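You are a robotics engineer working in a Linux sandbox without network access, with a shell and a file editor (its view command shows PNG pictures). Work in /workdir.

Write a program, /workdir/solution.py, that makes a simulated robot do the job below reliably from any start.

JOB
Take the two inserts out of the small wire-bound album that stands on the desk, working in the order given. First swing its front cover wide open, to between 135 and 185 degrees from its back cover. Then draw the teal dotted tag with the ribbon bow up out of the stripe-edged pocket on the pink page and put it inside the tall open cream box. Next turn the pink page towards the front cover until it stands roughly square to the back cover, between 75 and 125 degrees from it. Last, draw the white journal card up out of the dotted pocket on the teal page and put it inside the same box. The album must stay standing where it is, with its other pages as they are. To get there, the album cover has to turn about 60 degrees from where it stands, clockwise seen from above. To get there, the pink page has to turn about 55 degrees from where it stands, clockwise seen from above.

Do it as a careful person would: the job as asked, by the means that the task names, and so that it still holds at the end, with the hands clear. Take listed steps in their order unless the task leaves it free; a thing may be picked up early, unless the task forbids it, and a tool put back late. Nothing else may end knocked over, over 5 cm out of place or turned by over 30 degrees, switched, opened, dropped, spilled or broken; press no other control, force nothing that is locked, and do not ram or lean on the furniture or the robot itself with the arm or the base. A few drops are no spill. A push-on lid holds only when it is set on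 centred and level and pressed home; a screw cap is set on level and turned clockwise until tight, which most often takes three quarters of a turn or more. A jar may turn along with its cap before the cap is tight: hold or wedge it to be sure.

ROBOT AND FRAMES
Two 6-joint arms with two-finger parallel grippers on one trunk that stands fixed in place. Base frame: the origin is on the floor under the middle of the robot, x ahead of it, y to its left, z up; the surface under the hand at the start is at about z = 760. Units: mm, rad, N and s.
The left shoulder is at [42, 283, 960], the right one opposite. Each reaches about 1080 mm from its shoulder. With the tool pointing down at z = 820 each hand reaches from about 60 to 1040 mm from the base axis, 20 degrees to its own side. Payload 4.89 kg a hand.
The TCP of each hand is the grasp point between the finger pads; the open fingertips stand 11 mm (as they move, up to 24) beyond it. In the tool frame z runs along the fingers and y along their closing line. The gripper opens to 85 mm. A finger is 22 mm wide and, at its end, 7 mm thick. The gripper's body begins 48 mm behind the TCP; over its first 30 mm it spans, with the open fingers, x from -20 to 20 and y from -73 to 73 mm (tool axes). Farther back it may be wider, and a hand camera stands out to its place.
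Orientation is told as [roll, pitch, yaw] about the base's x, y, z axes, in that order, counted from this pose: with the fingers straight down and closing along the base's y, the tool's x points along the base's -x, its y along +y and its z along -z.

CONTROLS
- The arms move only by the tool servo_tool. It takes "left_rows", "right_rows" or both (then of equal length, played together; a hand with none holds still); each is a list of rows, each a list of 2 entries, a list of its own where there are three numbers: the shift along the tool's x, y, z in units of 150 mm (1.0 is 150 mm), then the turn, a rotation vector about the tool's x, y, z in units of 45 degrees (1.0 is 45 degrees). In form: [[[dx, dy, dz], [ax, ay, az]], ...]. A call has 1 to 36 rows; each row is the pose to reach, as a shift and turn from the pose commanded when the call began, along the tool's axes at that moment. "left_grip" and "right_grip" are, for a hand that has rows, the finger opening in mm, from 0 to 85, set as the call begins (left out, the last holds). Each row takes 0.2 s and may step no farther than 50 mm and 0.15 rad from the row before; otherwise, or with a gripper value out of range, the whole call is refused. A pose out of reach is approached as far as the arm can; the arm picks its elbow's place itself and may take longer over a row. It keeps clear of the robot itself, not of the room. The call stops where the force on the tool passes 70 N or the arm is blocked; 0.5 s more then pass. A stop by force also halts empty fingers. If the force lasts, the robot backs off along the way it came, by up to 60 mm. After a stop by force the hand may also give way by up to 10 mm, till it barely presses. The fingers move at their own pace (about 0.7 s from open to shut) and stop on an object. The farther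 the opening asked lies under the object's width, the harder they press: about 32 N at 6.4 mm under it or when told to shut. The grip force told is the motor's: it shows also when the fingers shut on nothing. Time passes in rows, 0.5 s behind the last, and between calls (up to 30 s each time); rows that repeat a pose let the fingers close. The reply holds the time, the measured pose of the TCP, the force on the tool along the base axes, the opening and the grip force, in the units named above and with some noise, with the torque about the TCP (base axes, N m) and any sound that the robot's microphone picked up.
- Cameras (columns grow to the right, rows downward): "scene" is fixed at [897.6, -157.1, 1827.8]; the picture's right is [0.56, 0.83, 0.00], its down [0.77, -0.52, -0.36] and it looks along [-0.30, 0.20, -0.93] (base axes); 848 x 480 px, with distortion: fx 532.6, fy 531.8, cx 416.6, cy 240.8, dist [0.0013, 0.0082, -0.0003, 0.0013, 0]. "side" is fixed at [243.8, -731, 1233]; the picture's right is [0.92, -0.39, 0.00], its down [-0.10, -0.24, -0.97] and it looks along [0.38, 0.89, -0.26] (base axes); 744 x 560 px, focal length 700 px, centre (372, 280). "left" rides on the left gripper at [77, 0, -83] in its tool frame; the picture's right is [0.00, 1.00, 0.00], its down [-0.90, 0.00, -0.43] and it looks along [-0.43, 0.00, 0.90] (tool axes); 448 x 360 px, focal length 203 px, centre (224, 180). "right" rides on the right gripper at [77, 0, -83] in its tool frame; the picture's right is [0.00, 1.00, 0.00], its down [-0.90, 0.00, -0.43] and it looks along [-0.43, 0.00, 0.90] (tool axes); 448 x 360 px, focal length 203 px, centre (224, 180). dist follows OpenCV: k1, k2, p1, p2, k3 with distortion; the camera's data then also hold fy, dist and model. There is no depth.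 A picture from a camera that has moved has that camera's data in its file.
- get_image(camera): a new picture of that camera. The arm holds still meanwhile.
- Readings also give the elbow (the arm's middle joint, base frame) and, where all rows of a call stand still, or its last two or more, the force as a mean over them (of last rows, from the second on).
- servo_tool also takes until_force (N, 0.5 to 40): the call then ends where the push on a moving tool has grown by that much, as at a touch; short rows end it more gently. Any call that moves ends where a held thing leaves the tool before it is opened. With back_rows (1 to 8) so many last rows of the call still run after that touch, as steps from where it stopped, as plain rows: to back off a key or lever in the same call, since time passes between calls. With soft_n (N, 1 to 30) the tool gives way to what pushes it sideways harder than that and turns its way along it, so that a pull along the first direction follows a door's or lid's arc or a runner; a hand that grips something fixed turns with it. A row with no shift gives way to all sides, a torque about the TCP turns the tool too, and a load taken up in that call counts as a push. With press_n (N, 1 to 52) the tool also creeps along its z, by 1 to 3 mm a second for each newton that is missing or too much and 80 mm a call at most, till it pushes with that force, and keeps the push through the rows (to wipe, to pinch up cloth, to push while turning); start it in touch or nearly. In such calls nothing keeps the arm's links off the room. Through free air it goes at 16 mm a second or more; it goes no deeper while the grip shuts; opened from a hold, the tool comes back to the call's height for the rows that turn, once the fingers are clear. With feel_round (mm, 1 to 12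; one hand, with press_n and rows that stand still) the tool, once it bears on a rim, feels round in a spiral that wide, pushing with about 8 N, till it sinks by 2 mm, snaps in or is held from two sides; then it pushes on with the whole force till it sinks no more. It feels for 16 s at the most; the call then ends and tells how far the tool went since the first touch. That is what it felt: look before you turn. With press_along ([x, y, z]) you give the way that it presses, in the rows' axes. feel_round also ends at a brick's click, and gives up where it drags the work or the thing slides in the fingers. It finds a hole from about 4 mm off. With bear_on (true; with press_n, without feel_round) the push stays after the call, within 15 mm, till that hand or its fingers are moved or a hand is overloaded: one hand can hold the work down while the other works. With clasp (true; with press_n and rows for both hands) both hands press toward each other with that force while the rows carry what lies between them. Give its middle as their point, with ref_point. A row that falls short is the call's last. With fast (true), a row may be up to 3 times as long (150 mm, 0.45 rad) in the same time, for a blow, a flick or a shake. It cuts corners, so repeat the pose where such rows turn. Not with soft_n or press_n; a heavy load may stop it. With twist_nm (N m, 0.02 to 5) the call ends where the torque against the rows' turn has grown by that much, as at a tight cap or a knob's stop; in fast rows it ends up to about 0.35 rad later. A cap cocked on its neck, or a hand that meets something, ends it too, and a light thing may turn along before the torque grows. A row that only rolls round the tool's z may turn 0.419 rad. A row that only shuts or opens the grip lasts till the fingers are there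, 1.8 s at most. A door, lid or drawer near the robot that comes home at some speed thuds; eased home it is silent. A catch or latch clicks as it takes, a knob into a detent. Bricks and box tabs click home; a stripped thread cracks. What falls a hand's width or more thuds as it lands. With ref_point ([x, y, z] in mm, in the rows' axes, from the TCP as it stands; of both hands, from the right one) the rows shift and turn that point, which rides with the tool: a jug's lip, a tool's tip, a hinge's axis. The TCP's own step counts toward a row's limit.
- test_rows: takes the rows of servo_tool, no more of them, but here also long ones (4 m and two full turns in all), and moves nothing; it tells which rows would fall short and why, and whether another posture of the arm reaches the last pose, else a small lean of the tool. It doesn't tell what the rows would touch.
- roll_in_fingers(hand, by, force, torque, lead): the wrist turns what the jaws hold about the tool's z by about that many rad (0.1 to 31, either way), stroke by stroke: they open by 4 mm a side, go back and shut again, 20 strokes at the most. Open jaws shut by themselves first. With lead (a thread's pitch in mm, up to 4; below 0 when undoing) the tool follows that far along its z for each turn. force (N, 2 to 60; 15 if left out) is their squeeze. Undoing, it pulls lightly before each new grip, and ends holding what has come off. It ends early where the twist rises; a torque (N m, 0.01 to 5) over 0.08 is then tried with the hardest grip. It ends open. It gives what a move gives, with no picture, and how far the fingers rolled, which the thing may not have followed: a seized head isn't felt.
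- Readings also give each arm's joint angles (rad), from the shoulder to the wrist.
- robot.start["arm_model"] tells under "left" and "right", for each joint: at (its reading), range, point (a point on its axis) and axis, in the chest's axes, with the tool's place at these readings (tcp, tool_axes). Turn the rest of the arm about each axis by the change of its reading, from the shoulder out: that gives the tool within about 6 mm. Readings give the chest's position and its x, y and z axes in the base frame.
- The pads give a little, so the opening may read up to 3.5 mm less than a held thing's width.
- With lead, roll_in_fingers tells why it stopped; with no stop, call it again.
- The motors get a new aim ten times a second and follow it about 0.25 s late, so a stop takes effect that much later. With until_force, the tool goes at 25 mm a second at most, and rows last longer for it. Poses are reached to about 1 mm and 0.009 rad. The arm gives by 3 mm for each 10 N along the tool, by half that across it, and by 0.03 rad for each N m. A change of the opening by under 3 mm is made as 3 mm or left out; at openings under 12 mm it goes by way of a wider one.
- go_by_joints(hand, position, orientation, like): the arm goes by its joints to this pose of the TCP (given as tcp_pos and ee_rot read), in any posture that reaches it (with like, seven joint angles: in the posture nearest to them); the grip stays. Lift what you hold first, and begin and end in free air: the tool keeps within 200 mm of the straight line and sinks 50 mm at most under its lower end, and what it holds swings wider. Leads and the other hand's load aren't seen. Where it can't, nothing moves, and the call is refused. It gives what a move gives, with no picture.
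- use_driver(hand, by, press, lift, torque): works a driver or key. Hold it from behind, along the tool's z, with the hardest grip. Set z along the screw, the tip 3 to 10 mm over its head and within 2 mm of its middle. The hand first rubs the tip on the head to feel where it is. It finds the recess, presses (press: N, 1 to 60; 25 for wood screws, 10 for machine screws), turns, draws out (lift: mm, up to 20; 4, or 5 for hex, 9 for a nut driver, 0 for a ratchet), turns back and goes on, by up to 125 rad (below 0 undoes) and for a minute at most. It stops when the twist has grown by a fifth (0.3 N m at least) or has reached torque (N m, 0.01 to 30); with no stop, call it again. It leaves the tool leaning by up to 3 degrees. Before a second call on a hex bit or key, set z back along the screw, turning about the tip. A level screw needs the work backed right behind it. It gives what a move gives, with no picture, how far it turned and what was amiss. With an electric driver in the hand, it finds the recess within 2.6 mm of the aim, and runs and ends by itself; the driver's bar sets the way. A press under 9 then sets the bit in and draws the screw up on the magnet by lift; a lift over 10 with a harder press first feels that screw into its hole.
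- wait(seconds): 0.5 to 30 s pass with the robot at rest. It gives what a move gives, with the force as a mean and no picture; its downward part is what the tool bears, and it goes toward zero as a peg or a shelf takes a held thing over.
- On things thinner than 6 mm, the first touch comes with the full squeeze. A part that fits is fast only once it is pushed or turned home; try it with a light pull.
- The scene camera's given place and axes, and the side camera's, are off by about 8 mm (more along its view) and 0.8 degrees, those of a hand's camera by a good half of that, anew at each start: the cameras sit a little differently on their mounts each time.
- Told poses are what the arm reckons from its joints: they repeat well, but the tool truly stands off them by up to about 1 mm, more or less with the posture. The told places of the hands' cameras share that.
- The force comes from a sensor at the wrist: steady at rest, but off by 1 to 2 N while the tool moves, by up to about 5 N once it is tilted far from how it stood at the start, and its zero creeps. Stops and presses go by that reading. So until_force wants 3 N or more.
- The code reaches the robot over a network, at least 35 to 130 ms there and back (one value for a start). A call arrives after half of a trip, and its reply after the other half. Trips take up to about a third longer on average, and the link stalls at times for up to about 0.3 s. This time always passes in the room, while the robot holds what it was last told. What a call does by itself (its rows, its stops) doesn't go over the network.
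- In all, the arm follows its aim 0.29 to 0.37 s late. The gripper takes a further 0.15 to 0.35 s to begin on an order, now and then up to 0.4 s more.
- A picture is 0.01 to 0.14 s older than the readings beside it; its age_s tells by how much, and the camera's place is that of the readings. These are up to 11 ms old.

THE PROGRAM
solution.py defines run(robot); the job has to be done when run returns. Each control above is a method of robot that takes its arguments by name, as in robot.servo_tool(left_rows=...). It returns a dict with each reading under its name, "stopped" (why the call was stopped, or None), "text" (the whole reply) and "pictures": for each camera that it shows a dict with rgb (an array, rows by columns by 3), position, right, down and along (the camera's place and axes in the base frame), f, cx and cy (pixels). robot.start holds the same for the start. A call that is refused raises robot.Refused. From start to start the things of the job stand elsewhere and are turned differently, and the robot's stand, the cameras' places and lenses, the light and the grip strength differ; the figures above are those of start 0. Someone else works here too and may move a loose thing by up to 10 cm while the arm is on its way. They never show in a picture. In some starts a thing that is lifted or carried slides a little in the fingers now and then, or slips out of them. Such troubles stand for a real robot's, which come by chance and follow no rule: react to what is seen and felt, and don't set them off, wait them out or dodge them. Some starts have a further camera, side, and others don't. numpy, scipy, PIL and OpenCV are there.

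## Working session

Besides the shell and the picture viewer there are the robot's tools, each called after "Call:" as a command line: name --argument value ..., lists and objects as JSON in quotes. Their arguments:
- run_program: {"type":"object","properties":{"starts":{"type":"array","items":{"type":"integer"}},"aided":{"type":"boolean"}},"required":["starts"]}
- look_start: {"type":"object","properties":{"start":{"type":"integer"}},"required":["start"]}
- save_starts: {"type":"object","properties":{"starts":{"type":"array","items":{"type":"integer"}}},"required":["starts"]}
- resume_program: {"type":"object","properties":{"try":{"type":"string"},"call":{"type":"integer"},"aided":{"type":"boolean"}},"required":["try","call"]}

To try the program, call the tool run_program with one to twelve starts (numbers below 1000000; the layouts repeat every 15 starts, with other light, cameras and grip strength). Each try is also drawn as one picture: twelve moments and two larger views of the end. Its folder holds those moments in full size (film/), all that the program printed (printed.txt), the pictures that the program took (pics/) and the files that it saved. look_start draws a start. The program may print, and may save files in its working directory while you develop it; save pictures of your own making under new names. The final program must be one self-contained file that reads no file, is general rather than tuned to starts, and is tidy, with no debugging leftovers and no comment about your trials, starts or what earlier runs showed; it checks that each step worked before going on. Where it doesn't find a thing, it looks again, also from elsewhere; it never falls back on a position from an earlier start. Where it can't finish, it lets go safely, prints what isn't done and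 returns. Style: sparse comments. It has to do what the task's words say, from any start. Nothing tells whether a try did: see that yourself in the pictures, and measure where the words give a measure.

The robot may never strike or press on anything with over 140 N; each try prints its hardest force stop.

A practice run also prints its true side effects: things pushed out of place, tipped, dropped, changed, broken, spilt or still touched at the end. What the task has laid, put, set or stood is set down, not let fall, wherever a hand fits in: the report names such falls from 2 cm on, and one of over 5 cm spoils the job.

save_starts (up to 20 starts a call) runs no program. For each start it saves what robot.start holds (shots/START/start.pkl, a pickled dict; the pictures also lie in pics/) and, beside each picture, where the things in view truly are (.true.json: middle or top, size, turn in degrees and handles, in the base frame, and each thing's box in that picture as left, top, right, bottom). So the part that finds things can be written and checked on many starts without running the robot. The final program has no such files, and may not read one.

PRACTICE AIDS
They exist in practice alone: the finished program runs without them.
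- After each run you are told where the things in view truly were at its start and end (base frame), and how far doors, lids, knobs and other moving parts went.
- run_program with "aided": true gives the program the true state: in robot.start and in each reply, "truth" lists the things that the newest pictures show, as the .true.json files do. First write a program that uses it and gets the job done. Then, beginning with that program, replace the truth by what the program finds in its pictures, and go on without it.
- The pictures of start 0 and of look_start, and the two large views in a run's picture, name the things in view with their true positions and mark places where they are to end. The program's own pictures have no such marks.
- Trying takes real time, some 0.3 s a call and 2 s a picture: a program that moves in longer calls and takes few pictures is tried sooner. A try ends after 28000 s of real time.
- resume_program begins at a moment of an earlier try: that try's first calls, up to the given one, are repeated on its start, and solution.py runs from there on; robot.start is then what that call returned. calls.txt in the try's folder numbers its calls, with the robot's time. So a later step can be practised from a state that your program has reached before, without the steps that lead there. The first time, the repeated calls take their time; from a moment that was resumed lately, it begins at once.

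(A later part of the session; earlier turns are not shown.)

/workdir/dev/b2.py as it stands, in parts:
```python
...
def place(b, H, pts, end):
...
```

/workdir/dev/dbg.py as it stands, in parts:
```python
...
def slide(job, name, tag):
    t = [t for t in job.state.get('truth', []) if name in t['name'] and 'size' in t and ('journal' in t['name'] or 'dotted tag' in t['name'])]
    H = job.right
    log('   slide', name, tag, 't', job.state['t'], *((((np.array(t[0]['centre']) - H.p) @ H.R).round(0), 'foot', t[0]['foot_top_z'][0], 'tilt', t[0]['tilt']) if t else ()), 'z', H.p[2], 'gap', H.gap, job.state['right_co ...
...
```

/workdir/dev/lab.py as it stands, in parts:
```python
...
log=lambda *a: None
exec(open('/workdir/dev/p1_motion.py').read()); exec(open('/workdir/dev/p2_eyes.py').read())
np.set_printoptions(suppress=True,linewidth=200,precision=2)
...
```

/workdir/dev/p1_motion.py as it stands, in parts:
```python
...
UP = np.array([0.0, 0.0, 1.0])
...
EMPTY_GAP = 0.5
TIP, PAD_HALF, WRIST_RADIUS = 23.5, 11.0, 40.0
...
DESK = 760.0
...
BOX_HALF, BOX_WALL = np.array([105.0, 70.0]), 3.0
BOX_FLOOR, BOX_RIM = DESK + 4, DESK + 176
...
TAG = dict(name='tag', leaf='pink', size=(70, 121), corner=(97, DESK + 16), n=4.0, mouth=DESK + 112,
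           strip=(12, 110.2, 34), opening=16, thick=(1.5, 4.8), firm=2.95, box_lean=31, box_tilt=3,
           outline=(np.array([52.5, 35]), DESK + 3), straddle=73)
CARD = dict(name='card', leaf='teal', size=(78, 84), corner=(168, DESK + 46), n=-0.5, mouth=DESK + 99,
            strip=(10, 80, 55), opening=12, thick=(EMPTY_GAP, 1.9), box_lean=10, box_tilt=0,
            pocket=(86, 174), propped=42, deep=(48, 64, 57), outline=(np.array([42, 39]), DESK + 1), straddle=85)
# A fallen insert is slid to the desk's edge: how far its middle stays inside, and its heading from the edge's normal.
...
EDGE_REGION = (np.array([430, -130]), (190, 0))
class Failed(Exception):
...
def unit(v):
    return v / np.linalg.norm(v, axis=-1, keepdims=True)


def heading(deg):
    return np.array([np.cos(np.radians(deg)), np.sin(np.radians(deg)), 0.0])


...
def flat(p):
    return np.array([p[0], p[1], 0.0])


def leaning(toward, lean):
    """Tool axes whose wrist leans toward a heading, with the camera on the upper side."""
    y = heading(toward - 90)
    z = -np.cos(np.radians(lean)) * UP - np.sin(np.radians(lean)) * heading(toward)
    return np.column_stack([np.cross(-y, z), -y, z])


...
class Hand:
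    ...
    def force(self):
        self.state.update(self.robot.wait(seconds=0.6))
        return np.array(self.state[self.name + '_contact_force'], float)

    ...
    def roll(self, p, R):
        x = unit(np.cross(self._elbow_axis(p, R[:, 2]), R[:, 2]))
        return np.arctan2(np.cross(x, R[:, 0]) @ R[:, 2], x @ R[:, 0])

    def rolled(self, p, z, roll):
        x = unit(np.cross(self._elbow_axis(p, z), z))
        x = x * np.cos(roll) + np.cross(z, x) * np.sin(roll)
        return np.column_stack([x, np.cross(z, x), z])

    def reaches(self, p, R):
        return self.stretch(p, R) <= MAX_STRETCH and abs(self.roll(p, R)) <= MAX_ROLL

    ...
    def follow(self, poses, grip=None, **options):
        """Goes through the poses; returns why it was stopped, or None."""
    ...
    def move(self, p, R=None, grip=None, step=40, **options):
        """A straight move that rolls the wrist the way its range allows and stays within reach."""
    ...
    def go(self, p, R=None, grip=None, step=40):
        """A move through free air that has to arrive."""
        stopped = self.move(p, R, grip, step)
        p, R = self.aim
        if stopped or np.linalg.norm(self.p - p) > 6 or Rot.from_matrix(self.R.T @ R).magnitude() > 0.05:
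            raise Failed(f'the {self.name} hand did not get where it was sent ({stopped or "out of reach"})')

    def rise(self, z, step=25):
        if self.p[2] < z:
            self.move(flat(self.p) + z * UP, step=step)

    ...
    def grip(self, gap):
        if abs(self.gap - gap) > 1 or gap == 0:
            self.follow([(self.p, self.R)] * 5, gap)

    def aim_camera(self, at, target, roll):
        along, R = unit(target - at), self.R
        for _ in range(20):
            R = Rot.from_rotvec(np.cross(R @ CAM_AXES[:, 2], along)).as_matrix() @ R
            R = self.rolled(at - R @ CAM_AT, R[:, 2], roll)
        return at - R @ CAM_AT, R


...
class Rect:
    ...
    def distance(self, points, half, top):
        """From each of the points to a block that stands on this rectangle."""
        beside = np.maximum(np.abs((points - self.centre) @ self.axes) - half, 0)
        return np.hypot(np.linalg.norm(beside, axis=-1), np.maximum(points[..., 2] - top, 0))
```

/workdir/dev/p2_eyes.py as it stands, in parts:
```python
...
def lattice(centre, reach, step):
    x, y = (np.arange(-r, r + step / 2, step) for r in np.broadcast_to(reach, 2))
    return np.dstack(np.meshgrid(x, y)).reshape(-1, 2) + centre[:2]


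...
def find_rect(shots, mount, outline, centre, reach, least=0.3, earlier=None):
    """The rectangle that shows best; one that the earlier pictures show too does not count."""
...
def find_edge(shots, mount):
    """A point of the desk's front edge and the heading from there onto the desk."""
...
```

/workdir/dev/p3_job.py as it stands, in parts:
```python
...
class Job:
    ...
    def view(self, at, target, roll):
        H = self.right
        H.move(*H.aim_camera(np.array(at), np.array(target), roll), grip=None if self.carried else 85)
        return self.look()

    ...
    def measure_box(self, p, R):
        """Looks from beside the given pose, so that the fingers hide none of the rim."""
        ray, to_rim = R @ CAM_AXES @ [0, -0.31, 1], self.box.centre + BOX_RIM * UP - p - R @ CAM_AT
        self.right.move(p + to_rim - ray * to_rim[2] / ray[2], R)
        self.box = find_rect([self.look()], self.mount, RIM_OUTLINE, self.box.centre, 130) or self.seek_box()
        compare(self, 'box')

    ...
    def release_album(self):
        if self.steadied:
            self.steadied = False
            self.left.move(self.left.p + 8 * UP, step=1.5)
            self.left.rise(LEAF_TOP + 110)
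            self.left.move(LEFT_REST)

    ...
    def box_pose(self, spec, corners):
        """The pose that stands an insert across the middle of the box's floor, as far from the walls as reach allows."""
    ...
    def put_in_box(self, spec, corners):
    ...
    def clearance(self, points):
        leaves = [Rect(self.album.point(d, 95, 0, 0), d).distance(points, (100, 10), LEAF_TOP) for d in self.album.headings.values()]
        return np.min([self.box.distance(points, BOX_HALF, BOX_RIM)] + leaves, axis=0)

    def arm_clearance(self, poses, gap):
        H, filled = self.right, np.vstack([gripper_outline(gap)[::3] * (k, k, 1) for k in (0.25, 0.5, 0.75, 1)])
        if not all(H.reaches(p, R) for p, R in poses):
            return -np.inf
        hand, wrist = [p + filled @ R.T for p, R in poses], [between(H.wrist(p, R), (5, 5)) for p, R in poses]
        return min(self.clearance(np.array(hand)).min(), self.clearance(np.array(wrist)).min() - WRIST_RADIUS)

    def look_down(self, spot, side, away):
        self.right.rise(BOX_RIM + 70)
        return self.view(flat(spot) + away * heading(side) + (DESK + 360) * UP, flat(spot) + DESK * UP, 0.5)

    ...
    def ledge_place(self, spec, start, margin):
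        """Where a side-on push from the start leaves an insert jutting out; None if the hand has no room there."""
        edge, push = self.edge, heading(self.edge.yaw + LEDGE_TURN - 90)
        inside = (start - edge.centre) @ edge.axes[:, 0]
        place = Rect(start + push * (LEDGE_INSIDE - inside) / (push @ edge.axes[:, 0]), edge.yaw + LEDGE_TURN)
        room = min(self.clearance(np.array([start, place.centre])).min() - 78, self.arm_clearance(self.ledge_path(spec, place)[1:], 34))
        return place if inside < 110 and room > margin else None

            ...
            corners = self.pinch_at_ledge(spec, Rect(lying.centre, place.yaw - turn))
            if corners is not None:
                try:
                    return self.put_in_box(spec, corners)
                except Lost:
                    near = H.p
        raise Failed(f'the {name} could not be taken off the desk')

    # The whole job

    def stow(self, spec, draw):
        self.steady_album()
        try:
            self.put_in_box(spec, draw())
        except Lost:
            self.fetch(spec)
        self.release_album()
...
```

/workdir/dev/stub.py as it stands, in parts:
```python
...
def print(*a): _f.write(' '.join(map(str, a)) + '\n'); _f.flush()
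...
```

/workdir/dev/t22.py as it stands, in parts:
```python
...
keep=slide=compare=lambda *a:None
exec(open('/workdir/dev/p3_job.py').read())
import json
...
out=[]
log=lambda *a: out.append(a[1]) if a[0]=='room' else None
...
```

```bash
cd /workdir; cp dev/p3_job.py dev/p3_job_straddle.py; cp dev/p1_motion.py dev/p1_motion_straddle.py
python - <<'E'
import re
s=open('dev/p3_job.py').read()
a=s.index("    def look_down(self, spot, side, away):"); b=s.index("    # The whole job")
new='''    def look_down(self, spot):
        H, toward = self.right, unit(flat(self.right.shoulder - spot))
        views = [(flat(spot) + away * toward + (DESK + 360) * UP, flat(spot) + DESK * UP, 0.5) for away in range(30, 400, 30)]
        H.rise(BOX_RIM + 70)
        return self.view(*next((view for view in views if H.reaches(*H.aim_camera(*view))), views[-1]))

    def find_fallen(self, spec, near):
        """Looks at the desk from several places, then closely at what may be the insert."""
        for spot in [flat(near)] + [flat(near) + 170 * heading(side) for side in (0, 90, 270, 180)]:
            seen = find_rect([self.look_down(spot)], self.mount, spec['outline'], spot, 220, 0.32, self.desk_shots)
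            if seen and np.linalg.norm(seen.centre - spot) > 60:
                seen = find_rect([self.look_down(seen.centre)], self.mount, spec['outline'], seen.centre, 15)
            if seen:
                return seen
        return None

    def at_ledge(self, spec, lying, along=None):
        """The insert moved to where it juts out over the desk's edge, its middle safely inside."""
        inward, sideways = self.edge.axes.T
        along = (lying.centre - self.edge.centre) @ sideways if along is None else along
        inside = np.abs(inward @ lying.axes) @ spec['outline'][0] / 3
        return Rect(self.edge.centre + inside * inward + along * sideways, lying.yaw)

    def ledge_path(self, spec, lying):
        """Comes down beside the desk and along its edge till the pads cover enough of the jutting insert."""
        inward, sideways = self.edge.axes.T
        R = leaning(self.edge.yaw + 110, 72) @ Rot.from_euler('z', 90, degrees=True).as_matrix()
        ahead = unit(flat(R[:, 2]))
        pad = lattice(np.array([0, 10]), (PAD_HALF, 12), 2) @ [R[:, 0], ahead]
        spots = lying.centre - ((lying.centre - self.edge.centre) @ inward + 24) * inward + np.outer(range(90, -50, -2), sideways)
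        cover = np.mean(lying.distance(spots[:, None] + pad, spec['outline'][0], DESK) == 0, axis=1)
        p = spots[np.argmax(cover >= min(0.85, 0.9 * cover.max()))] + (DESK + 5) * UP
        return [(flat(p) - 42 * ahead + (BOX_RIM + 50) * UP, R), (p - 42 * ahead, R), (p, R)]

    def room_at_ledge(self, spec, lying):
        return min(self.clearance(lying.centre) - 66, self.arm_clearance(self.ledge_path(spec, lying)[1:], 34))

    def next_stop(self, spec, lying):
        """The next stop on a way to the edge that has one bend at most; best to the left of the box."""
        def cost(a, b):
            crowding = np.maximum(105 - self.clearance(np.linspace(a, b, 12)), 0) / 20
            return np.linalg.norm(b - a, axis=-1) * (1 + crowding ** 2).mean(0)

        start, places = lying.centre, [self.at_ledge(spec, lying, along) for along in (None, *range(-280, 281, 20))]
        goals = np.array([place.centre for place in places if self.room_at_ledge(spec, place) > 22])
        if not len(goals):
            raise Failed("there is no room at the desk's edge")
        bends = self.edge.centre + lattice(np.array([200, 0]), (160, 280), 20) @ self.edge.axes.T
        costs = np.vstack([cost(start, goals), cost(start, bends)[:, None] + cost(bends[:, None], goals[None]) + 40])
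        i, j = np.unravel_index(np.argmin(costs + 300 * (goals[:, 1] < self.box.centre[1])), costs.shape)
        way = (bends[i - 1] if i else goals[j]) - start
        return start + way * 150 / max(np.linalg.norm(way), 150)

    def drag(self, spec, start, to):
        """The shut fingers bear lightly on the middle of a lying insert and slide it along."""
        def path(R):
            return [(spot + DESK * UP - TIP * R[:, 2], R) for spot in np.linspace(start, to, 9)]

        H, postures = self.right, [leaning(side, lean) for lean in (0, 15, 30, 40) for side in range(0, 360, 20)]
        R = next((R for least in (12, 4) for R in postures if self.arm_clearance(path(R), 0) > least), None)
        if R is None:
            raise Failed(f'the fallen {spec["name"]} is out of reach')
        p = path(R)[0][0]
        log('drag', start[:2].round(), 'to', to[:2].round(), 'lean', R[2, 2].round(2))
        H.go(flat(p) + (BOX_RIM + 50) * UP, R, grip=0)
        if H.move(p + 25 * UP, R, step=15):
            return
        rest = H.force()
        if H.move(p - 10 * UP, R, step=3, until_force=3):
            log('   touch', (H.p - p).round(1), rest)
            H.follow([(H.p, R)] * 6 + [(q + (H.p - p)[2] * UP, R) for q, _ in path(R)],
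                     press_n=float(max(1, 3.5 + rest[2])), press_along=(R.T @ -UP).tolist())
            log('   end', (H.p - p).round(1), self.state['right_contact_force'])
        H.move(H.p + 15 * UP, step=3)

    def pinch_at_ledge(self, spec, lying):
        """Lifts an insert that juts out over the edge; returns its corners in the tool's frame, or None."""
        H, (above, behind, (p, R)) = self.right, self.ledge_path(spec, lying)
        high = flat(p) + 50 * self.edge.axes[:, 0] + (BOX_RIM + 160) * UP
        upright = high, H.rolled(high, -UP, H.roll(p, R))
        H.go(*upright, grip=34)
        H.go(*above)
        if not (H.move(*behind, step=5, until_force=5) or H.move(p, R, step=4, until_force=4)):
            H.grip(0)
        slide(self, spec['name'], 'ledge')
        if H.gap > 25:
            H.move(*behind, step=10)
        H.rise(DESK + 60, step=5)
        H.rise(BOX_RIM + 60)
        slide(self, spec['name'], 'raised')
        H.move(*upright)
        spots = np.array(list(product((-1, 1), repeat=2))) * spec['outline'][0] @ lying.axes.T + lying.centre - flat(p)
        return spots @ np.column_stack([R[:, 0], 0 * UP, unit(flat(R[:, 2]))]) if EMPTY_GAP < H.gap < 25 else None

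    def fetch(self, spec):
        """A flat insert can't be pinched off the desk, so it is slid part way over the front edge and taken there."""
        H, name, near = self.right, spec['name'], self.right.p
        self.release_album()
        H.rise(BOX_RIM + 130)
        self.edge = find_edge(self.desk_shots, self.mount) or find_edge([self.look_down(flat(EDGE_REGION[0]))], self.mount)
        for _ in range(20):
            over_box = self.box.centre + (BOX_RIM + 130) * UP
            H.rise(over_box[2])
            self.measure_box(over_box, H.rolled(over_box, -UP, 0.5))
            lying = self.find_fallen(spec, near)
            if self.box.distance(lying.centre if lying else flat(near), BOX_HALF, BOX_RIM) <= (0 if lying else 30):
                print(f'The {name} slipped out of the fingers over the box and does not lie beside it.')
                return
            if not (lying and self.edge):
                raise Failed(f"the {name} is not in the fingers, and it or the desk's edge is not to be seen")
            short = (lying.centre - self.at_ledge(spec, lying).centre) @ self.edge.axes[:, 0]
            if short > 4 or self.room_at_ledge(spec, lying) < 10:
                near = self.next_stop(spec, lying)
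                self.drag(spec, lying.centre, near)
                continue
            corners = self.pinch_at_ledge(spec, lying)
            if corners is not None:
                try:
                    return self.put_in_box({**spec, 'box_lean': 28, 'box_tilt': 0}, corners)
                except Lost:
                    near = H.p
        raise Failed(f'the {name} could not be taken off the desk')

'''
open('dev/p3_job.py','w').write(s[:a]+new+s[b:])
s=open('dev/p1_motion.py').read()
s=s.replace(", straddle=73","").replace(", straddle=85","")
s=re.sub(r"# A fallen insert is slid.*\nLEDGE_INSIDE.*\n","",s)
s=re.sub(r'def line_turn\(deg\):\n.*\n.*\n\n\n','',s)
open('dev/p1_motion.py','w').write(s)
E
cat dev/t22.py; grep -n "line_turn\|LEDGE" dev/p*_*.py | grep -v _v | grep -v straddle | grep -v edgepinch
```

```text
exec(open('/workdir/dev/lab.py').read())
keep=slide=compare=lambda *a:None
exec(open('/workdir/dev/p3_job.py').read())
import json
class Rb: start={}
boxes={}
for i in range(15):
    for t in json.load(open(f'/workdir/shots/{i}/pics/000_scene.true.json'))['things']:
        if t['name']=='photo box': boxes[i]=t
PIV={**{i:(928,130) for i in (0,1,2,5,11,12)},3:(878,130),7:(878,130),4:(928,80),6:(928,180),8:(878,180),9:(878,80),**{i:(978,130) for i in (10,13,14)}}
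BX={0:(521,-136),1:(504,-192),2:(518,-291),3:(626,-67),4:(582,-358),5:(521,-288),6:(574,-240),7:(461,-75),8:(640,-17),9:(534,-546),10:(557,-216),11:(566,-188),12:(520,-195),13:(563,-116),14:(540,-432)}
out=[]
log=lambda *a: out.append(a[1]) if a[0]=='room' else None
ims=[]
for i in range(15):
    J=Job(Rb); J.state['right_finger_gap']=2
    yaw=boxes[i]['yaw'] if i in boxes else 90
    J.box=Rect(flat(np.array(BX[i],float)),yaw); J.album=Album(flat(np.array(PIV[i],float)),dict(back=280.4, gold=277, teal=273.5, pink=233.5, cover=131.3))
    edge=Rect(np.array([PIV[i][0]-490.,-130,0]),0)
    res=[]; J.edge=edge
    for spec in (TAG,CARD):
        for dt,dx in ((0,0),(14,5),(-14,5),(14,-5),(-14,-5)):
            lying=Rect(edge.centre+[13+dx,0,0],LEDGE_TURN+dt)
            p,R=J.ledge_path(spec,lying)[-1]
            spots = np.array(list(product((-1, 1), repeat=2))) * spec['outline'][0] @ lying.axes.T + lying.centre - flat(p)
            corners = spots @ np.column_stack([R[:, 0], 0 * UP, unit(flat(R[:, 2]))])
            try: J.box_pose(spec,corners); res.append(float(out[-1]))
            except Failed: res.append(None)
    im=np.full((400,280,3),40,np.uint8)
    P=lambda q:(int((q[0]-350)/2.5),int((300-q[1])/2.5))
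    cv2.line(im,P((edge.centre[0],300)),P((edge.centre[0],-700)),(120,120,120))
    cv2.polylines(im,[np.array([P(J.box.centre+J.box.axes@(BOX_HALF*s)) for s in ((1,1),(1,-1),(-1,-1),(-1,1))])],True,(255,255,200))
    for d in J.album.headings.values(): cv2.line(im,P(J.album.pivot),P(J.album.point(d,190,0,0)),(255,150,150))
    cv2.rectangle(im,P((PIV[i][0]-231,PIV[i][1]-471)),P((1100,-800)),(0,160,120))
    t0=time.time()
    for st in [(PIV[i][0]-170,PIV[i][1]-130),(PIV[i][0]-150,PIV[i][1]-350),(BX[i][0]+170,BX[i][1])]:
        q=flat(np.array(st,float))
        if J.clearance(q)<30: continue
        for k in range(8):
            try: pl=J.ledge_place(TAG,q,10); n=pl.centre if pl else J.next_stop(TAG,q)
            except Failed as e: print(e); break
            if np.linalg.norm(n-q)<1: break
            cv2.line(im,P(q),P(n),(0,255,0)); cv2.circle(im,P(n),2,(255,255,0),-1); q=n
    cv2.putText(im,str(i),(3,14),0,0.5,(255,255,255)); ims.append(im)
    print(i,i in boxes,yaw,res,round(time.time()-t0,1))
grid(ims,5)
```

```bash
cd /workdir; python - <<'E'
s=open('dev/t22.py').read()
a=s.index("        for dt,dx in"); b=s.index("            p,R=J.ledge_path")
s=s[:a]+"        for yw in range(0,180,15):\n            lying=J.at_ledge(spec,Rect(edge.centre,yw))\n"+s[b:]
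s=s.replace("J.box_pose(spec,corners); res.append(float(out[-1]))","J.box_pose({**spec,'box_lean':28,'box_tilt':0},corners); res.append(round(float(out[-1])))").replace("res.append(None)","res.append('X')")
s=s.replace("try: pl=J.ledge_place(TAG,q,10); n=pl.centre if pl else J.next_stop(TAG,q)","try: n=J.next_stop(TAG,Rect(q,40))")
s=s.replace("print(i,i in boxes,yaw,res,","print(i,yaw,*res,'|',")
open('dev/t23.py','w').write(s)
E
python dev/t23.py
```

```text
0 136.0 6 6 4 4 1 2 8 9 9 9 9 7 8 8 9 9 9 8 8 8 9 9 9 9 | 1.1
1 113.0 6 6 4 4 2 2 8 9 9 9 9 7 8 8 9 9 9 8 8 8 9 9 9 9 | 0.9
2 124.0 6 6 4 4 1 2 8 9 9 9 9 7 8 8 9 9 9 8 8 8 9 9 9 9 | 0.9
3 155.0 6 6 4 4 2 2 8 9 9 9 9 7 8 8 9 9 9 8 8 8 9 9 9 9 | 1.3
4 38.0 6 6 4 4 2 2 8 9 9 9 9 7 8 8 9 9 9 9 8 8 9 9 9 9 | 1.2
5 85.0 6 6 4 4 2 2 8 9 9 9 9 7 8 8 9 9 9 8 8 8 9 9 9 9 | 0.9
6 -4.0 6 6 4 4 2 2 8 9 9 9 9 7 8 8 9 9 9 8 8 8 9 9 9 9 | 1.1
7 89.0 6 6 4 4 2 2 8 9 9 9 9 7 8 8 9 9 9 9 8 8 9 9 9 9 | 1.1
8 -49.0 6 6 4 4 2 2 8 9 9 9 9 7 8 8 9 9 9 8 8 8 9 9 9 9 | 1.2
9 120.0 6 6 4 4 2 2 8 9 9 9 9 7 8 8 9 9 9 8 8 8 9 9 9 9 | 1.5
10 68.0 6 6 4 4 2 2 8 9 9 9 9 7 8 8 9 9 9 9 8 8 9 9 9 9 | 1.0
11 115.0 6 6 4 4 2 2 8 9 9 9 9 7 8 8 9 9 9 8 8 8 9 9 9 9 | 1.1
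12 138.0 6 6 4 4 2 2 8 9 9 9 9 7 8 8 9 9 9 8 8 8 9 9 9 9 | 0.9
13 82.0 6 6 4 4 2 2 8 9 9 9 9 7 8 8 9 9 9 9 8 8 9 9 9 9 | 0.9
14 95.0 6 6 4 4 2 2 8 9 9 9 9 7 8 8 9 9 9 8 8 8 9 9 9 9 | 1.0
```

View /workdir/pics/m.png

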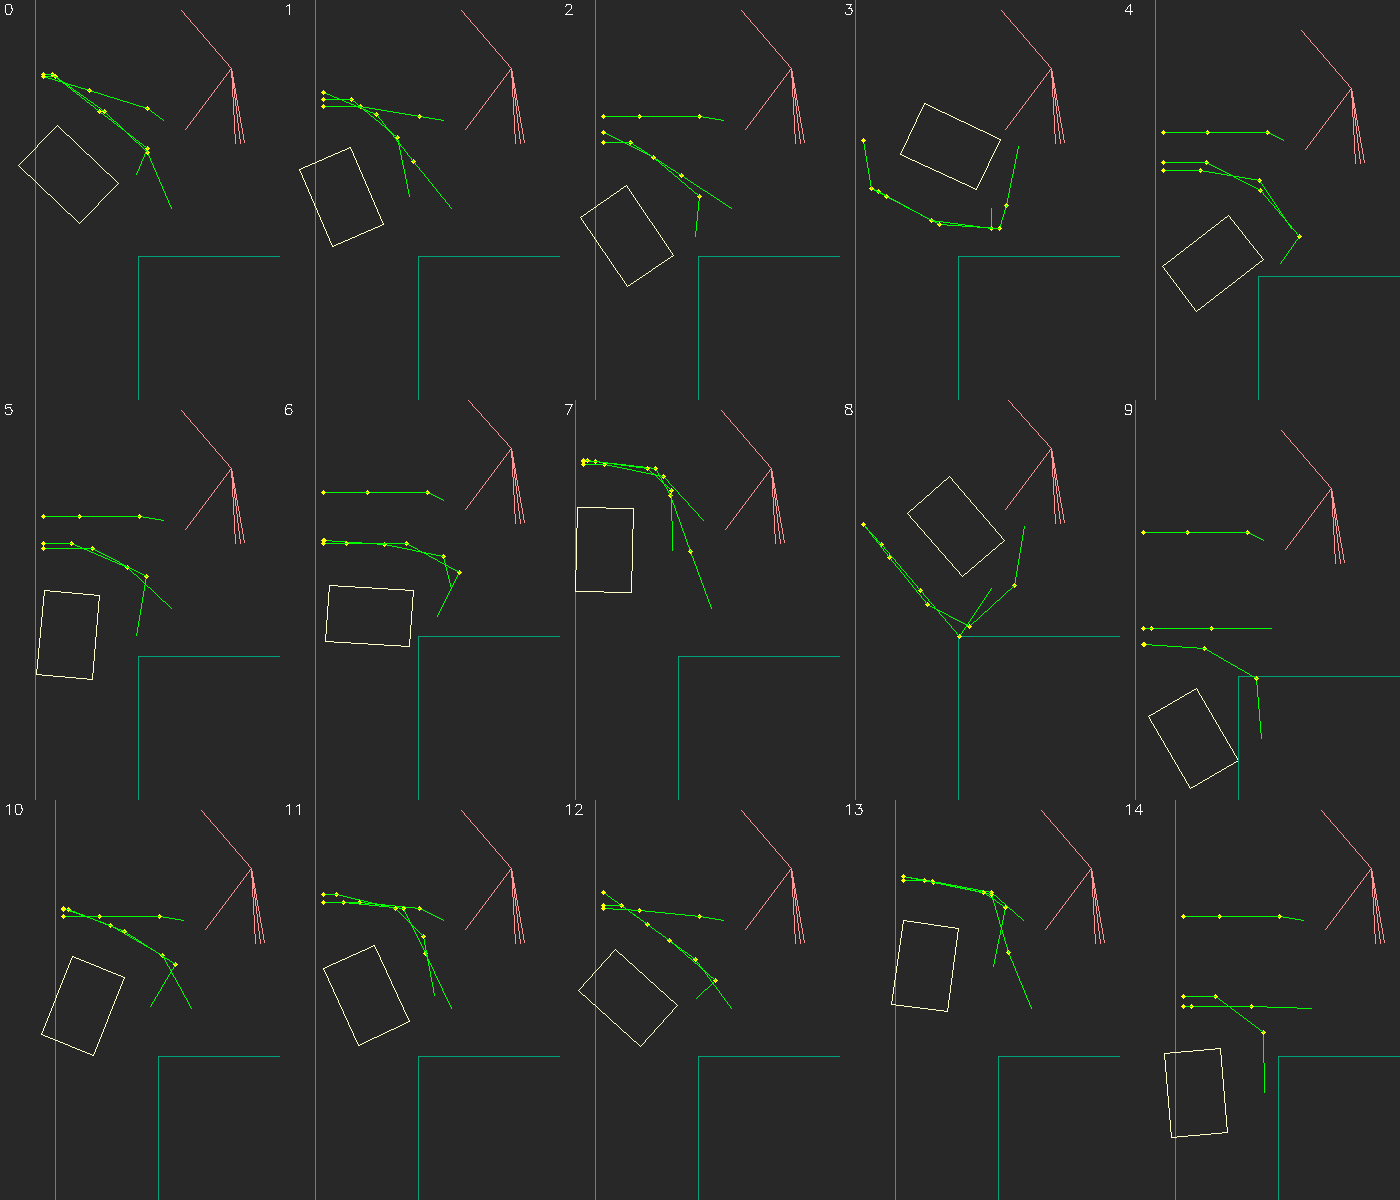

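```bash
cd /workdir; (cat dev/p1_motion.py dev/p2_eyes.py dev/p3_job.py dev/dbg.py dev/drop.py; echo "WHICH = TAG") > solution.py; python -m py_compile solution.py; echo ok
```

```text
ok
```

Call:
run_program --starts '[135,137,139,142,144,145]' --aided true

```text
start 135: the program ran to its end; ended at 324 s after 170 calls; force stops 0; side effects: none; picture: runs/060_start135/film.png
truly, at the start (base frame, mm): album cover middle [826.0, 135.0, 822.0], turned to 100.0 degrees (shut 0.0, open 194.0); dotted tag middle [890.0, 81.0, 840.0], turned -125.0 degrees; photo box middle [521.0, -136.0, 848.0], turned 136.0 degrees; pink page middle [875.0, 56.0, 820.0], turned to 45.0 degrees (shut 0.0, open 186.0); journal card middle [937.0, 1.0, 848.0], turned -86.0 degrees
truly, at the end (base frame, mm): album cover middle [862.0, 209.0, 822.0], turned to 148.6 degrees (shut 0.0, open 194.0); dotted tag middle [520.0, -128.0, 765.0], turned 94.0 degrees; photo box middle [521.0, -136.0, 848.0], turned 136.0 degrees; pink page middle [872.0, 56.0, 820.0], turned to 46.3 degrees (shut 0.0, open 186.0); journal card middle [937.0, 1.0, 848.0], turned -86.0 degrees; scrapbook layout middle [1055.0, -85.0, 913.0], turned -90.0 degrees; teal page middle [937.0, 32.0, 823.0], turned to 6.4 degrees (shut 0.0, open 182.0); gold dotted page middle [946.0, 34.0, 826.0], turned to 2.7 degrees (shut 0.0, open 178.0); scrapbook album middle [944.0, 38.0, 822.0], turned -90.0 degrees; glue stick middle [1160.0, -60.0, 1231.0], turned -90.0 degrees; lid middle [996.0, -340.0, 856.0], turned -112.0 degrees; glue stick cap middle [1160.0, -60.0, 1271.0], turned -90.0 degrees; pencil middle [1150.0, 80.0, 1194.0], turned -84.0 degrees; white paint bottle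 middle [996.0, -340.0, 810.0], turned -112.0 degrees; buttons drawer middle [1221.0, -152.0, 1109.0], slid to 0.0 (shut 0.0, open 240.0); lid middle [1012.0, -386.0, 856.0], turned -80.0 degrees
truly, parts that move: album cover turns from 0 (shut) to 194 (open) degrees: 100 at the start, 100 to 148.6 on the way, 148.6 at the end; pink page turns from 0 (shut) to 186 (open) degrees: 45 at the start, 44.9 to 46.8 on the way, 46.3 at the end; teal page turns from 0 (shut) to 182 (open) degrees: 6.8 at the start, 6.4 to 6.8 on the way, 6.4 at the end; gold dotted page turns from 0 (shut) to 178 (open) degrees: 3.2 at the start, 2.7 to 3.2 on the way, 2.7 at the end; clips drawer slides from 0 (shut) to 240 (open) mm: -0 at the start, -0 to -0 on the way, -0 at the end; gold drawer slides from 0 (shut) to 240 (open) mm: 0 at the start, 0 to 0 on the way, 0 at the end; twine drawer slides from 0 (shut) to 240 (open) mm: 0 at the start, 0 to 0 on the way, 0 at the end; brads drawer slides from 0 (shut) to 240 (open) mm: -0 at the start, -0 to -0 on the way, -0 at the end
drop after 329 of 496
Stopped because test over. Not done: turning the pink page; putting the journal card in the box; checking the leaves at the end.

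start 137: the program ran to its end; ended at 435 s after 209 calls; force stops 0; side effects: none; picture: runs/060_start137/film.png
truly, at the start (base frame, mm): album cover middle [826.0, 135.0, 822.0], turned to 100.0 degrees (shut 0.0, open 194.0); dotted tag middle [890.0, 81.0, 840.0], turned -125.0 degrees; photo box middle [518.0, -291.0, 848.0], turned 124.0 degrees; pink page middle [875.0, 56.0, 820.0], turned to 45.0 degrees (shut 0.0, open 186.0); journal card middle [937.0, 1.0, 848.0], turned -86.0 degrees
truly, at the end (base frame, mm): album cover middle [863.0, 209.0, 822.0], turned to 148.4 degrees (shut 0.0, open 194.0); dotted tag middle [714.0, 63.0, 762.0], turned -176.0 degrees; photo box middle [516.0, -292.0, 848.0], turned 123.0 degrees; pink page middle [872.0, 57.0, 820.0], turned to 46.8 degrees (shut 0.0, open 186.0); journal card middle [938.0, 1.0, 848.0], turned -86.0 degrees; teal page middle [937.0, 32.0, 823.0], turned to 6.3 degrees (shut 0.0, open 182.0); scrapbook album middle [944.0, 38.0, 822.0], turned -90.0 degrees; gold dotted page middle [946.0, 34.0, 826.0], turned to 2.8 degrees (shut 0.0, open 178.0)
truly, parts that move: album cover turns from 0 (shut) to 194 (open) degrees: 100 at the start, 100 to 148.8 on the way, 148.4 at the end; pink page turns from 0 (shut) to 186 (open) degrees: 45 at the start, 44.5 to 46.9 on the way, 46.8 at the end; teal page turns from 0 (shut) to 182 (open) degrees: 6.8 at the start, 6.3 to 6.8 on the way, 6.3 at the end; gold dotted page turns from 0 (shut) to 178 (open) degrees: 3.2 at the start, 2.8 to 3.2 on the way, 2.8 at the end; clips drawer slides from 0 (shut) to 240 (open) mm: -0 at the start, -0 to -0 on the way, -0 at the end; gold drawer slides from 0 (shut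) to 240 (open) mm: 0 at the start, 0 to 0 on the way, 0 at the end; twine drawer slides from 0 (shut) to 240 (open) mm: 0 at the start, 0 to 0 on the way, 0 at the end; brads drawer slides from 0 (shut) to 240 (open) mm: -0 at the start, -0 to -0 on the way, -0 at the end
drop after 389 of 592
Stopped because the tag did not get down to the floor of the box. Not done: putting the tag in the box; turning the pink page; putting the journal card in the box; checking the leaves at the end.

start 139: the program ran to its end; ended at 137 s after 76 calls; force stops 0; side effects: dotted tag was dropped, not set down; dotted tag was let fall 25 cm into its place; picture: runs/060_start139/film.png
truly, at the start (base frame, mm): album cover middle [826.0, 85.0, 822.0], turned to 100.0 degrees (shut 0.0, open 194.0); dotted tag middle [890.0, 30.0, 840.0], turned -125.0 degrees; photo box middle [582.0, -358.0, 848.0], turned 38.0 degrees; pink page middle [875.0, 5.0, 820.0], turned to 45.0 degrees (shut 0.0, open 186.0); journal card middle [937.0, -49.0, 848.0], turned -86.0 degrees
truly, at the end (base frame, mm): album cover middle [865.0, 161.0, 822.0], turned to 149.7 degrees (shut 0.0, open 194.0); dotted tag middle [798.0, -234.0, 795.0], turned 168.0 degrees; photo box middle [582.0, -358.0, 848.0], turned 38.0 degrees; pink page middle [872.0, 7.0, 820.0], turned to 47.1 degrees (shut 0.0, open 186.0); journal card middle [937.0, -49.0, 848.0], turned -86.0 degrees
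truly, parts that move: album cover turns from 0 (shut) to 194 (open) degrees: 100 at the start, 100 to 149.7 on the way, 149.7 at the end; pink page turns from 0 (shut) to 186 (open) degrees: 45 at the start, 45 to 47.1 on the way, 47.1 at the end; teal page turns from 0 (shut) to 182 (open) degrees: 6.8 at the start, 6.6 to 6.8 on the way, 6.6 at the end; gold dotted page turns from 0 (shut) to 178 (open) degrees: 3.2 at the start, 3 to 3.2 on the way, 3 at the end; clips drawer slides from 0 (shut) to 240 (open) mm: -0 at the start, -0 to -0 on the way, -0 at the end; gold drawer slides from 0 (shut) to 240 (open) mm: 0 at the start, 0 to 0 on the way, 0 at the end; twine drawer slides from 0 (shut) to 240 (open) mm: 0 at the start, 0 to 0 on the way, 0 at the end; brads drawer slides from 0 (shut) to 240 (open) mm: -0 at the start, -0 to -0 on the way, -0 at the end
drop after 250 of 575
Stopped because the tag is not in the fingers, and it or the desk's edge is not to be seen. Not done: putting the tag in the box; turning the pink page; putting the journal card in the box; checking the leaves at the end.

start 142: the program ran to its end; ended at 386 s after 194 calls; force stops 0; side effects: none; picture: runs/060_start142/film.png
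truly, at the start (base frame, mm): album cover middle [776.0, 135.0, 822.0], turned to 100.0 degrees (shut 0.0, open 194.0); dotted tag middle [840.0, 81.0, 840.0], turned -125.0 degrees; photo box middle [461.0, -75.0, 848.0], turned 89.0 degrees; pink page middle [825.0, 56.0, 820.0], turned to 45.0 degrees (shut 0.0, open 186.0); journal card middle [887.0, 1.0, 848.0], turned -86.0 degrees; lamp shade middle [900.0, 434.0, 1289.0], turned to 0.0 degrees (shut 0.0, open 360.0)
truly, at the end (base frame, mm): album cover middle [813.0, 209.0, 822.0], turned to 148.6 degrees (shut 0.0, open 194.0); dotted tag middle [464.0, -115.0, 765.0], turned 89.0 degrees; photo box middle [467.0, -75.0, 848.0], turned 89.0 degrees; pink page middle [823.0, 56.0, 820.0], turned to 46.1 degrees (shut 0.0, open 186.0); journal card middle [887.0, 1.0, 848.0], turned -86.0 degrees; scrapbook layout middle [1005.0, -85.0, 913.0], turned -90.0 degrees; teal page middle [887.0, 32.0, 823.0], turned to 6.5 degrees (shut 0.0, open 182.0); gold dotted page middle [896.0, 34.0, 826.0], turned to 2.9 degrees (shut 0.0, open 178.0); scrapbook album middle [894.0, 38.0, 822.0], turned -90.0 degrees; lid middle [946.0, -340.0, 856.0], turned -112.0 degrees; glue stick middle [1110.0, -60.0, 1231.0], turned -90.0 degrees; white paint bottle middle [946.0, -340.0, 810.0], turned -112.0 degrees; buttons drawer middle [1171.0, -152.0, 1109.0], slid to 0.0 (shut 0.0, open 240.0); lid middle [962.0, -386.0, 856.0], turned -80.0 degrees; brads drawer middle [1171.0, -152.0, 1009.0], slid to -0.0 (shut 0.0, open 240.0); gold drawer middle [1171.0, 11.0, 1109.0], slid to 0.0 (shut 0.0, open 240.0)
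truly, parts that move: album cover turns from 0 (shut) to 194 (open) degrees: 100 at the start, 100 to 148.7 on the way, 148.6 at the end; pink page turns from 0 (shut) to 186 (open) degrees: 45 at the start, 44.4 to 46.9 on the way, 46.1 at the end; lamp shade turns from 0 (shut) to 360 (open) degrees: 0 at the start, 0 to 0 on the way, 0 at the end; teal page turns from 0 (shut) to 182 (open) degrees: 6.8 at the start, 6.5 to 6.8 on the way, 6.5 at the end; gold dotted page turns from 0 (shut) to 178 (open) degrees: 3.2 at the start, 2.9 to 3.2 on the way, 2.9 at the end; gold drawer slides from 0 (shut) to 240 (open) mm: 0 at the start, 0 to 0 on the way, 0 at the end; buttons drawer slides from 0 (shut) to 240 (open) mm: 0 at the start, 0 to 0 on the way, 0 at the end; clips drawer slides from 0 (shut) to 240 (open) mm: -0 at the start, -0 to -0 on the way, -0 at the end
drop after 272 of 481
Stopped because test over. Not done: turning the pink page; putting the journal card in the box; checking the leaves at the end.

start 144: the program ran to its end; ended at 440 s after 202 calls; force stops 0; side effects: none; picture: runs/060_start144/film.png
truly, at the start (base frame, mm): album cover middle [776.0, 85.0, 822.0], turned to 100.0 degrees (shut 0.0, open 194.0); dotted tag middle [840.0, 31.0, 840.0], turned -125.0 degrees; photo box middle [534.0, -546.0, 848.0], turned 120.0 degrees; pink page middle [825.0, 6.0, 820.0], turned to 45.0 degrees (shut 0.0, open 186.0); journal card middle [887.0, -49.0, 848.0], turned -86.0 degrees; lamp shade middle [900.0, 384.0, 1289.0], turned to 0.0 degrees (shut 0.0, open 360.0)
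truly, at the end (base frame, mm): album cover middle [813.0, 160.0, 822.0], turned to 148.8 degrees (shut 0.0, open 194.0); dotted tag middle [560.0, -573.0, 766.0], turned 30.0 degrees; photo box middle [538.0, -544.0, 848.0], turned 120.0 degrees; pink page middle [822.0, 7.0, 820.0], turned to 46.8 degrees (shut 0.0, open 186.0); journal card middle [887.0, -49.0, 848.0], turned -86.0 degrees; scrapbook layout middle [1005.0, -135.0, 913.0], turned -90.0 degrees; teal page middle [887.0, -18.0, 823.0], turned to 6.5 degrees (shut 0.0, open 182.0); gold dotted page middle [896.0, -16.0, 826.0], turned to 2.9 degrees (shut 0.0, open 178.0); scrapbook album middle [894.0, -11.0, 822.0], turned -90.0 degrees; glue stick middle [1110.0, -110.0, 1231.0], turned -90.0 degrees; lid middle [946.0, -390.0, 856.0], turned -112.0 degrees; pencil middle [1100.0, 30.0, 1194.0], turned -84.0 degrees; glue stick cap middle [1110.0, -110.0, 1271.0], turned -90.0 degrees; white paint bottle middle [946.0, -390.0, 810.0], turned -112.0 degrees; lamp shade middle [900.0, 384.0, 1289.0], turned to 0.0 degrees (shut 0.0, open 360.0); buttons drawer middle [1171.0, -202.0, 1109.0], slid to 0.0 (shut 0.0, open 240.0)
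truly, parts that move: album cover turns from 0 (shut) to 194 (open) degrees: 100 at the start, 100 to 148.9 on the way, 148.8 at the end; pink page turns from 0 (shut) to 186 (open) degrees: 45 at the start, 45 to 46.9 on the way, 46.8 at the end; lamp shade turns from 0 (shut) to 360 (open) degrees: 0 at the start, 0 to 0 on the way, 0 at the end; teal page turns from 0 (shut) to 182 (open) degrees: 6.8 at the start, 6.5 to 6.8 on the way, 6.5 at the end; gold dotted page turns from 0 (shut) to 178 (open) degrees: 3.2 at the start, 2.9 to 3.2 on the way, 2.9 at the end; gold drawer slides from 0 (shut) to 240 (open) mm: 0 at the start, 0 to 0 on the way, 0 at the end; clips drawer slides from 0 (shut) to 240 (open) mm: -0 at the start, -0 to -0 on the way, -0 at the end; twine drawer slides from 0 (shut) to 240 (open) mm: 0 at the start, 0 to 0 on the way, 0 at the end
drop after 116 of 734
Stopped because test over. Not done: turning the pink page; putting the journal card in the box; checking the leaves at the end.

start 145: the program ran to its end; ended at 499 s after 244 calls; force stops 0; side effects: none; picture: runs/060_start145/film.png
truly, at the start (base frame, mm): album cover middle [876.0, 135.0, 822.0], turned to 100.0 degrees (shut 0.0, open 194.0); dotted tag middle [940.0, 81.0, 840.0], turned -125.0 degrees; photo box middle [557.0, -216.0, 848.0], turned 68.0 degrees; pink page middle [925.0, 56.0, 820.0], turned to 45.0 degrees (shut 0.0, open 186.0); journal card middle [987.0, 1.0, 848.0], turned -86.0 degrees
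truly, at the end (base frame, mm): album cover middle [913.0, 209.0, 822.0], turned to 148.4 degrees (shut 0.0, open 194.0); dotted tag middle [788.0, 157.0, 762.0], turned 99.0 degrees; photo box middle [557.0, -216.0, 848.0], turned 68.0 degrees; pink page middle [922.0, 57.0, 820.0], turned to 47.1 degrees (shut 0.0, open 186.0); journal card middle [987.0, 1.0, 848.0], turned -86.0 degrees; teal page middle [987.0, 32.0, 823.0], turned to 6.5 degrees (shut 0.0, open 182.0)
truly, parts that move: album cover turns from 0 (shut) to 194 (open) degrees: 100 at the start, 100 to 148.4 on the way, 148.4 at the end; pink page turns from 0 (shut) to 186 (open) degrees: 45 at the start, 45 to 47.1 on the way, 47.1 at the end; teal page turns from 0 (shut) to 182 (open) degrees: 6.8 at the start, 6.5 to 6.8 on the way, 6.5 at the end; gold dotted page turns from 0 (shut) to 178 (open) degrees: 3.2 at the start, 3 to 3.2 on the way, 3 at the end; clips drawer slides from 0 (shut) to 240 (open) mm: -0 at the start, -0 to -0 on the way, -0 at the end; gold drawer slides from 0 (shut) to 240 (open) mm: 0 at the start, 0 to 0 on the way, 0 at the end; twine drawer slides from 0 (shut) to 240 (open) mm: 0 at the start, 0 to 0 on the way, 0 at the end; brads drawer slides from 0 (shut) to 240 (open) mm: -0 at the start, -0 to -0 on the way, -0 at the end
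drop after 248 of 558
Stopped because the tag did not get down to the floor of the box. Not done: putting the tag in the box; turning the pink page; putting the journal card in the box; checking the leaves at the end.
```

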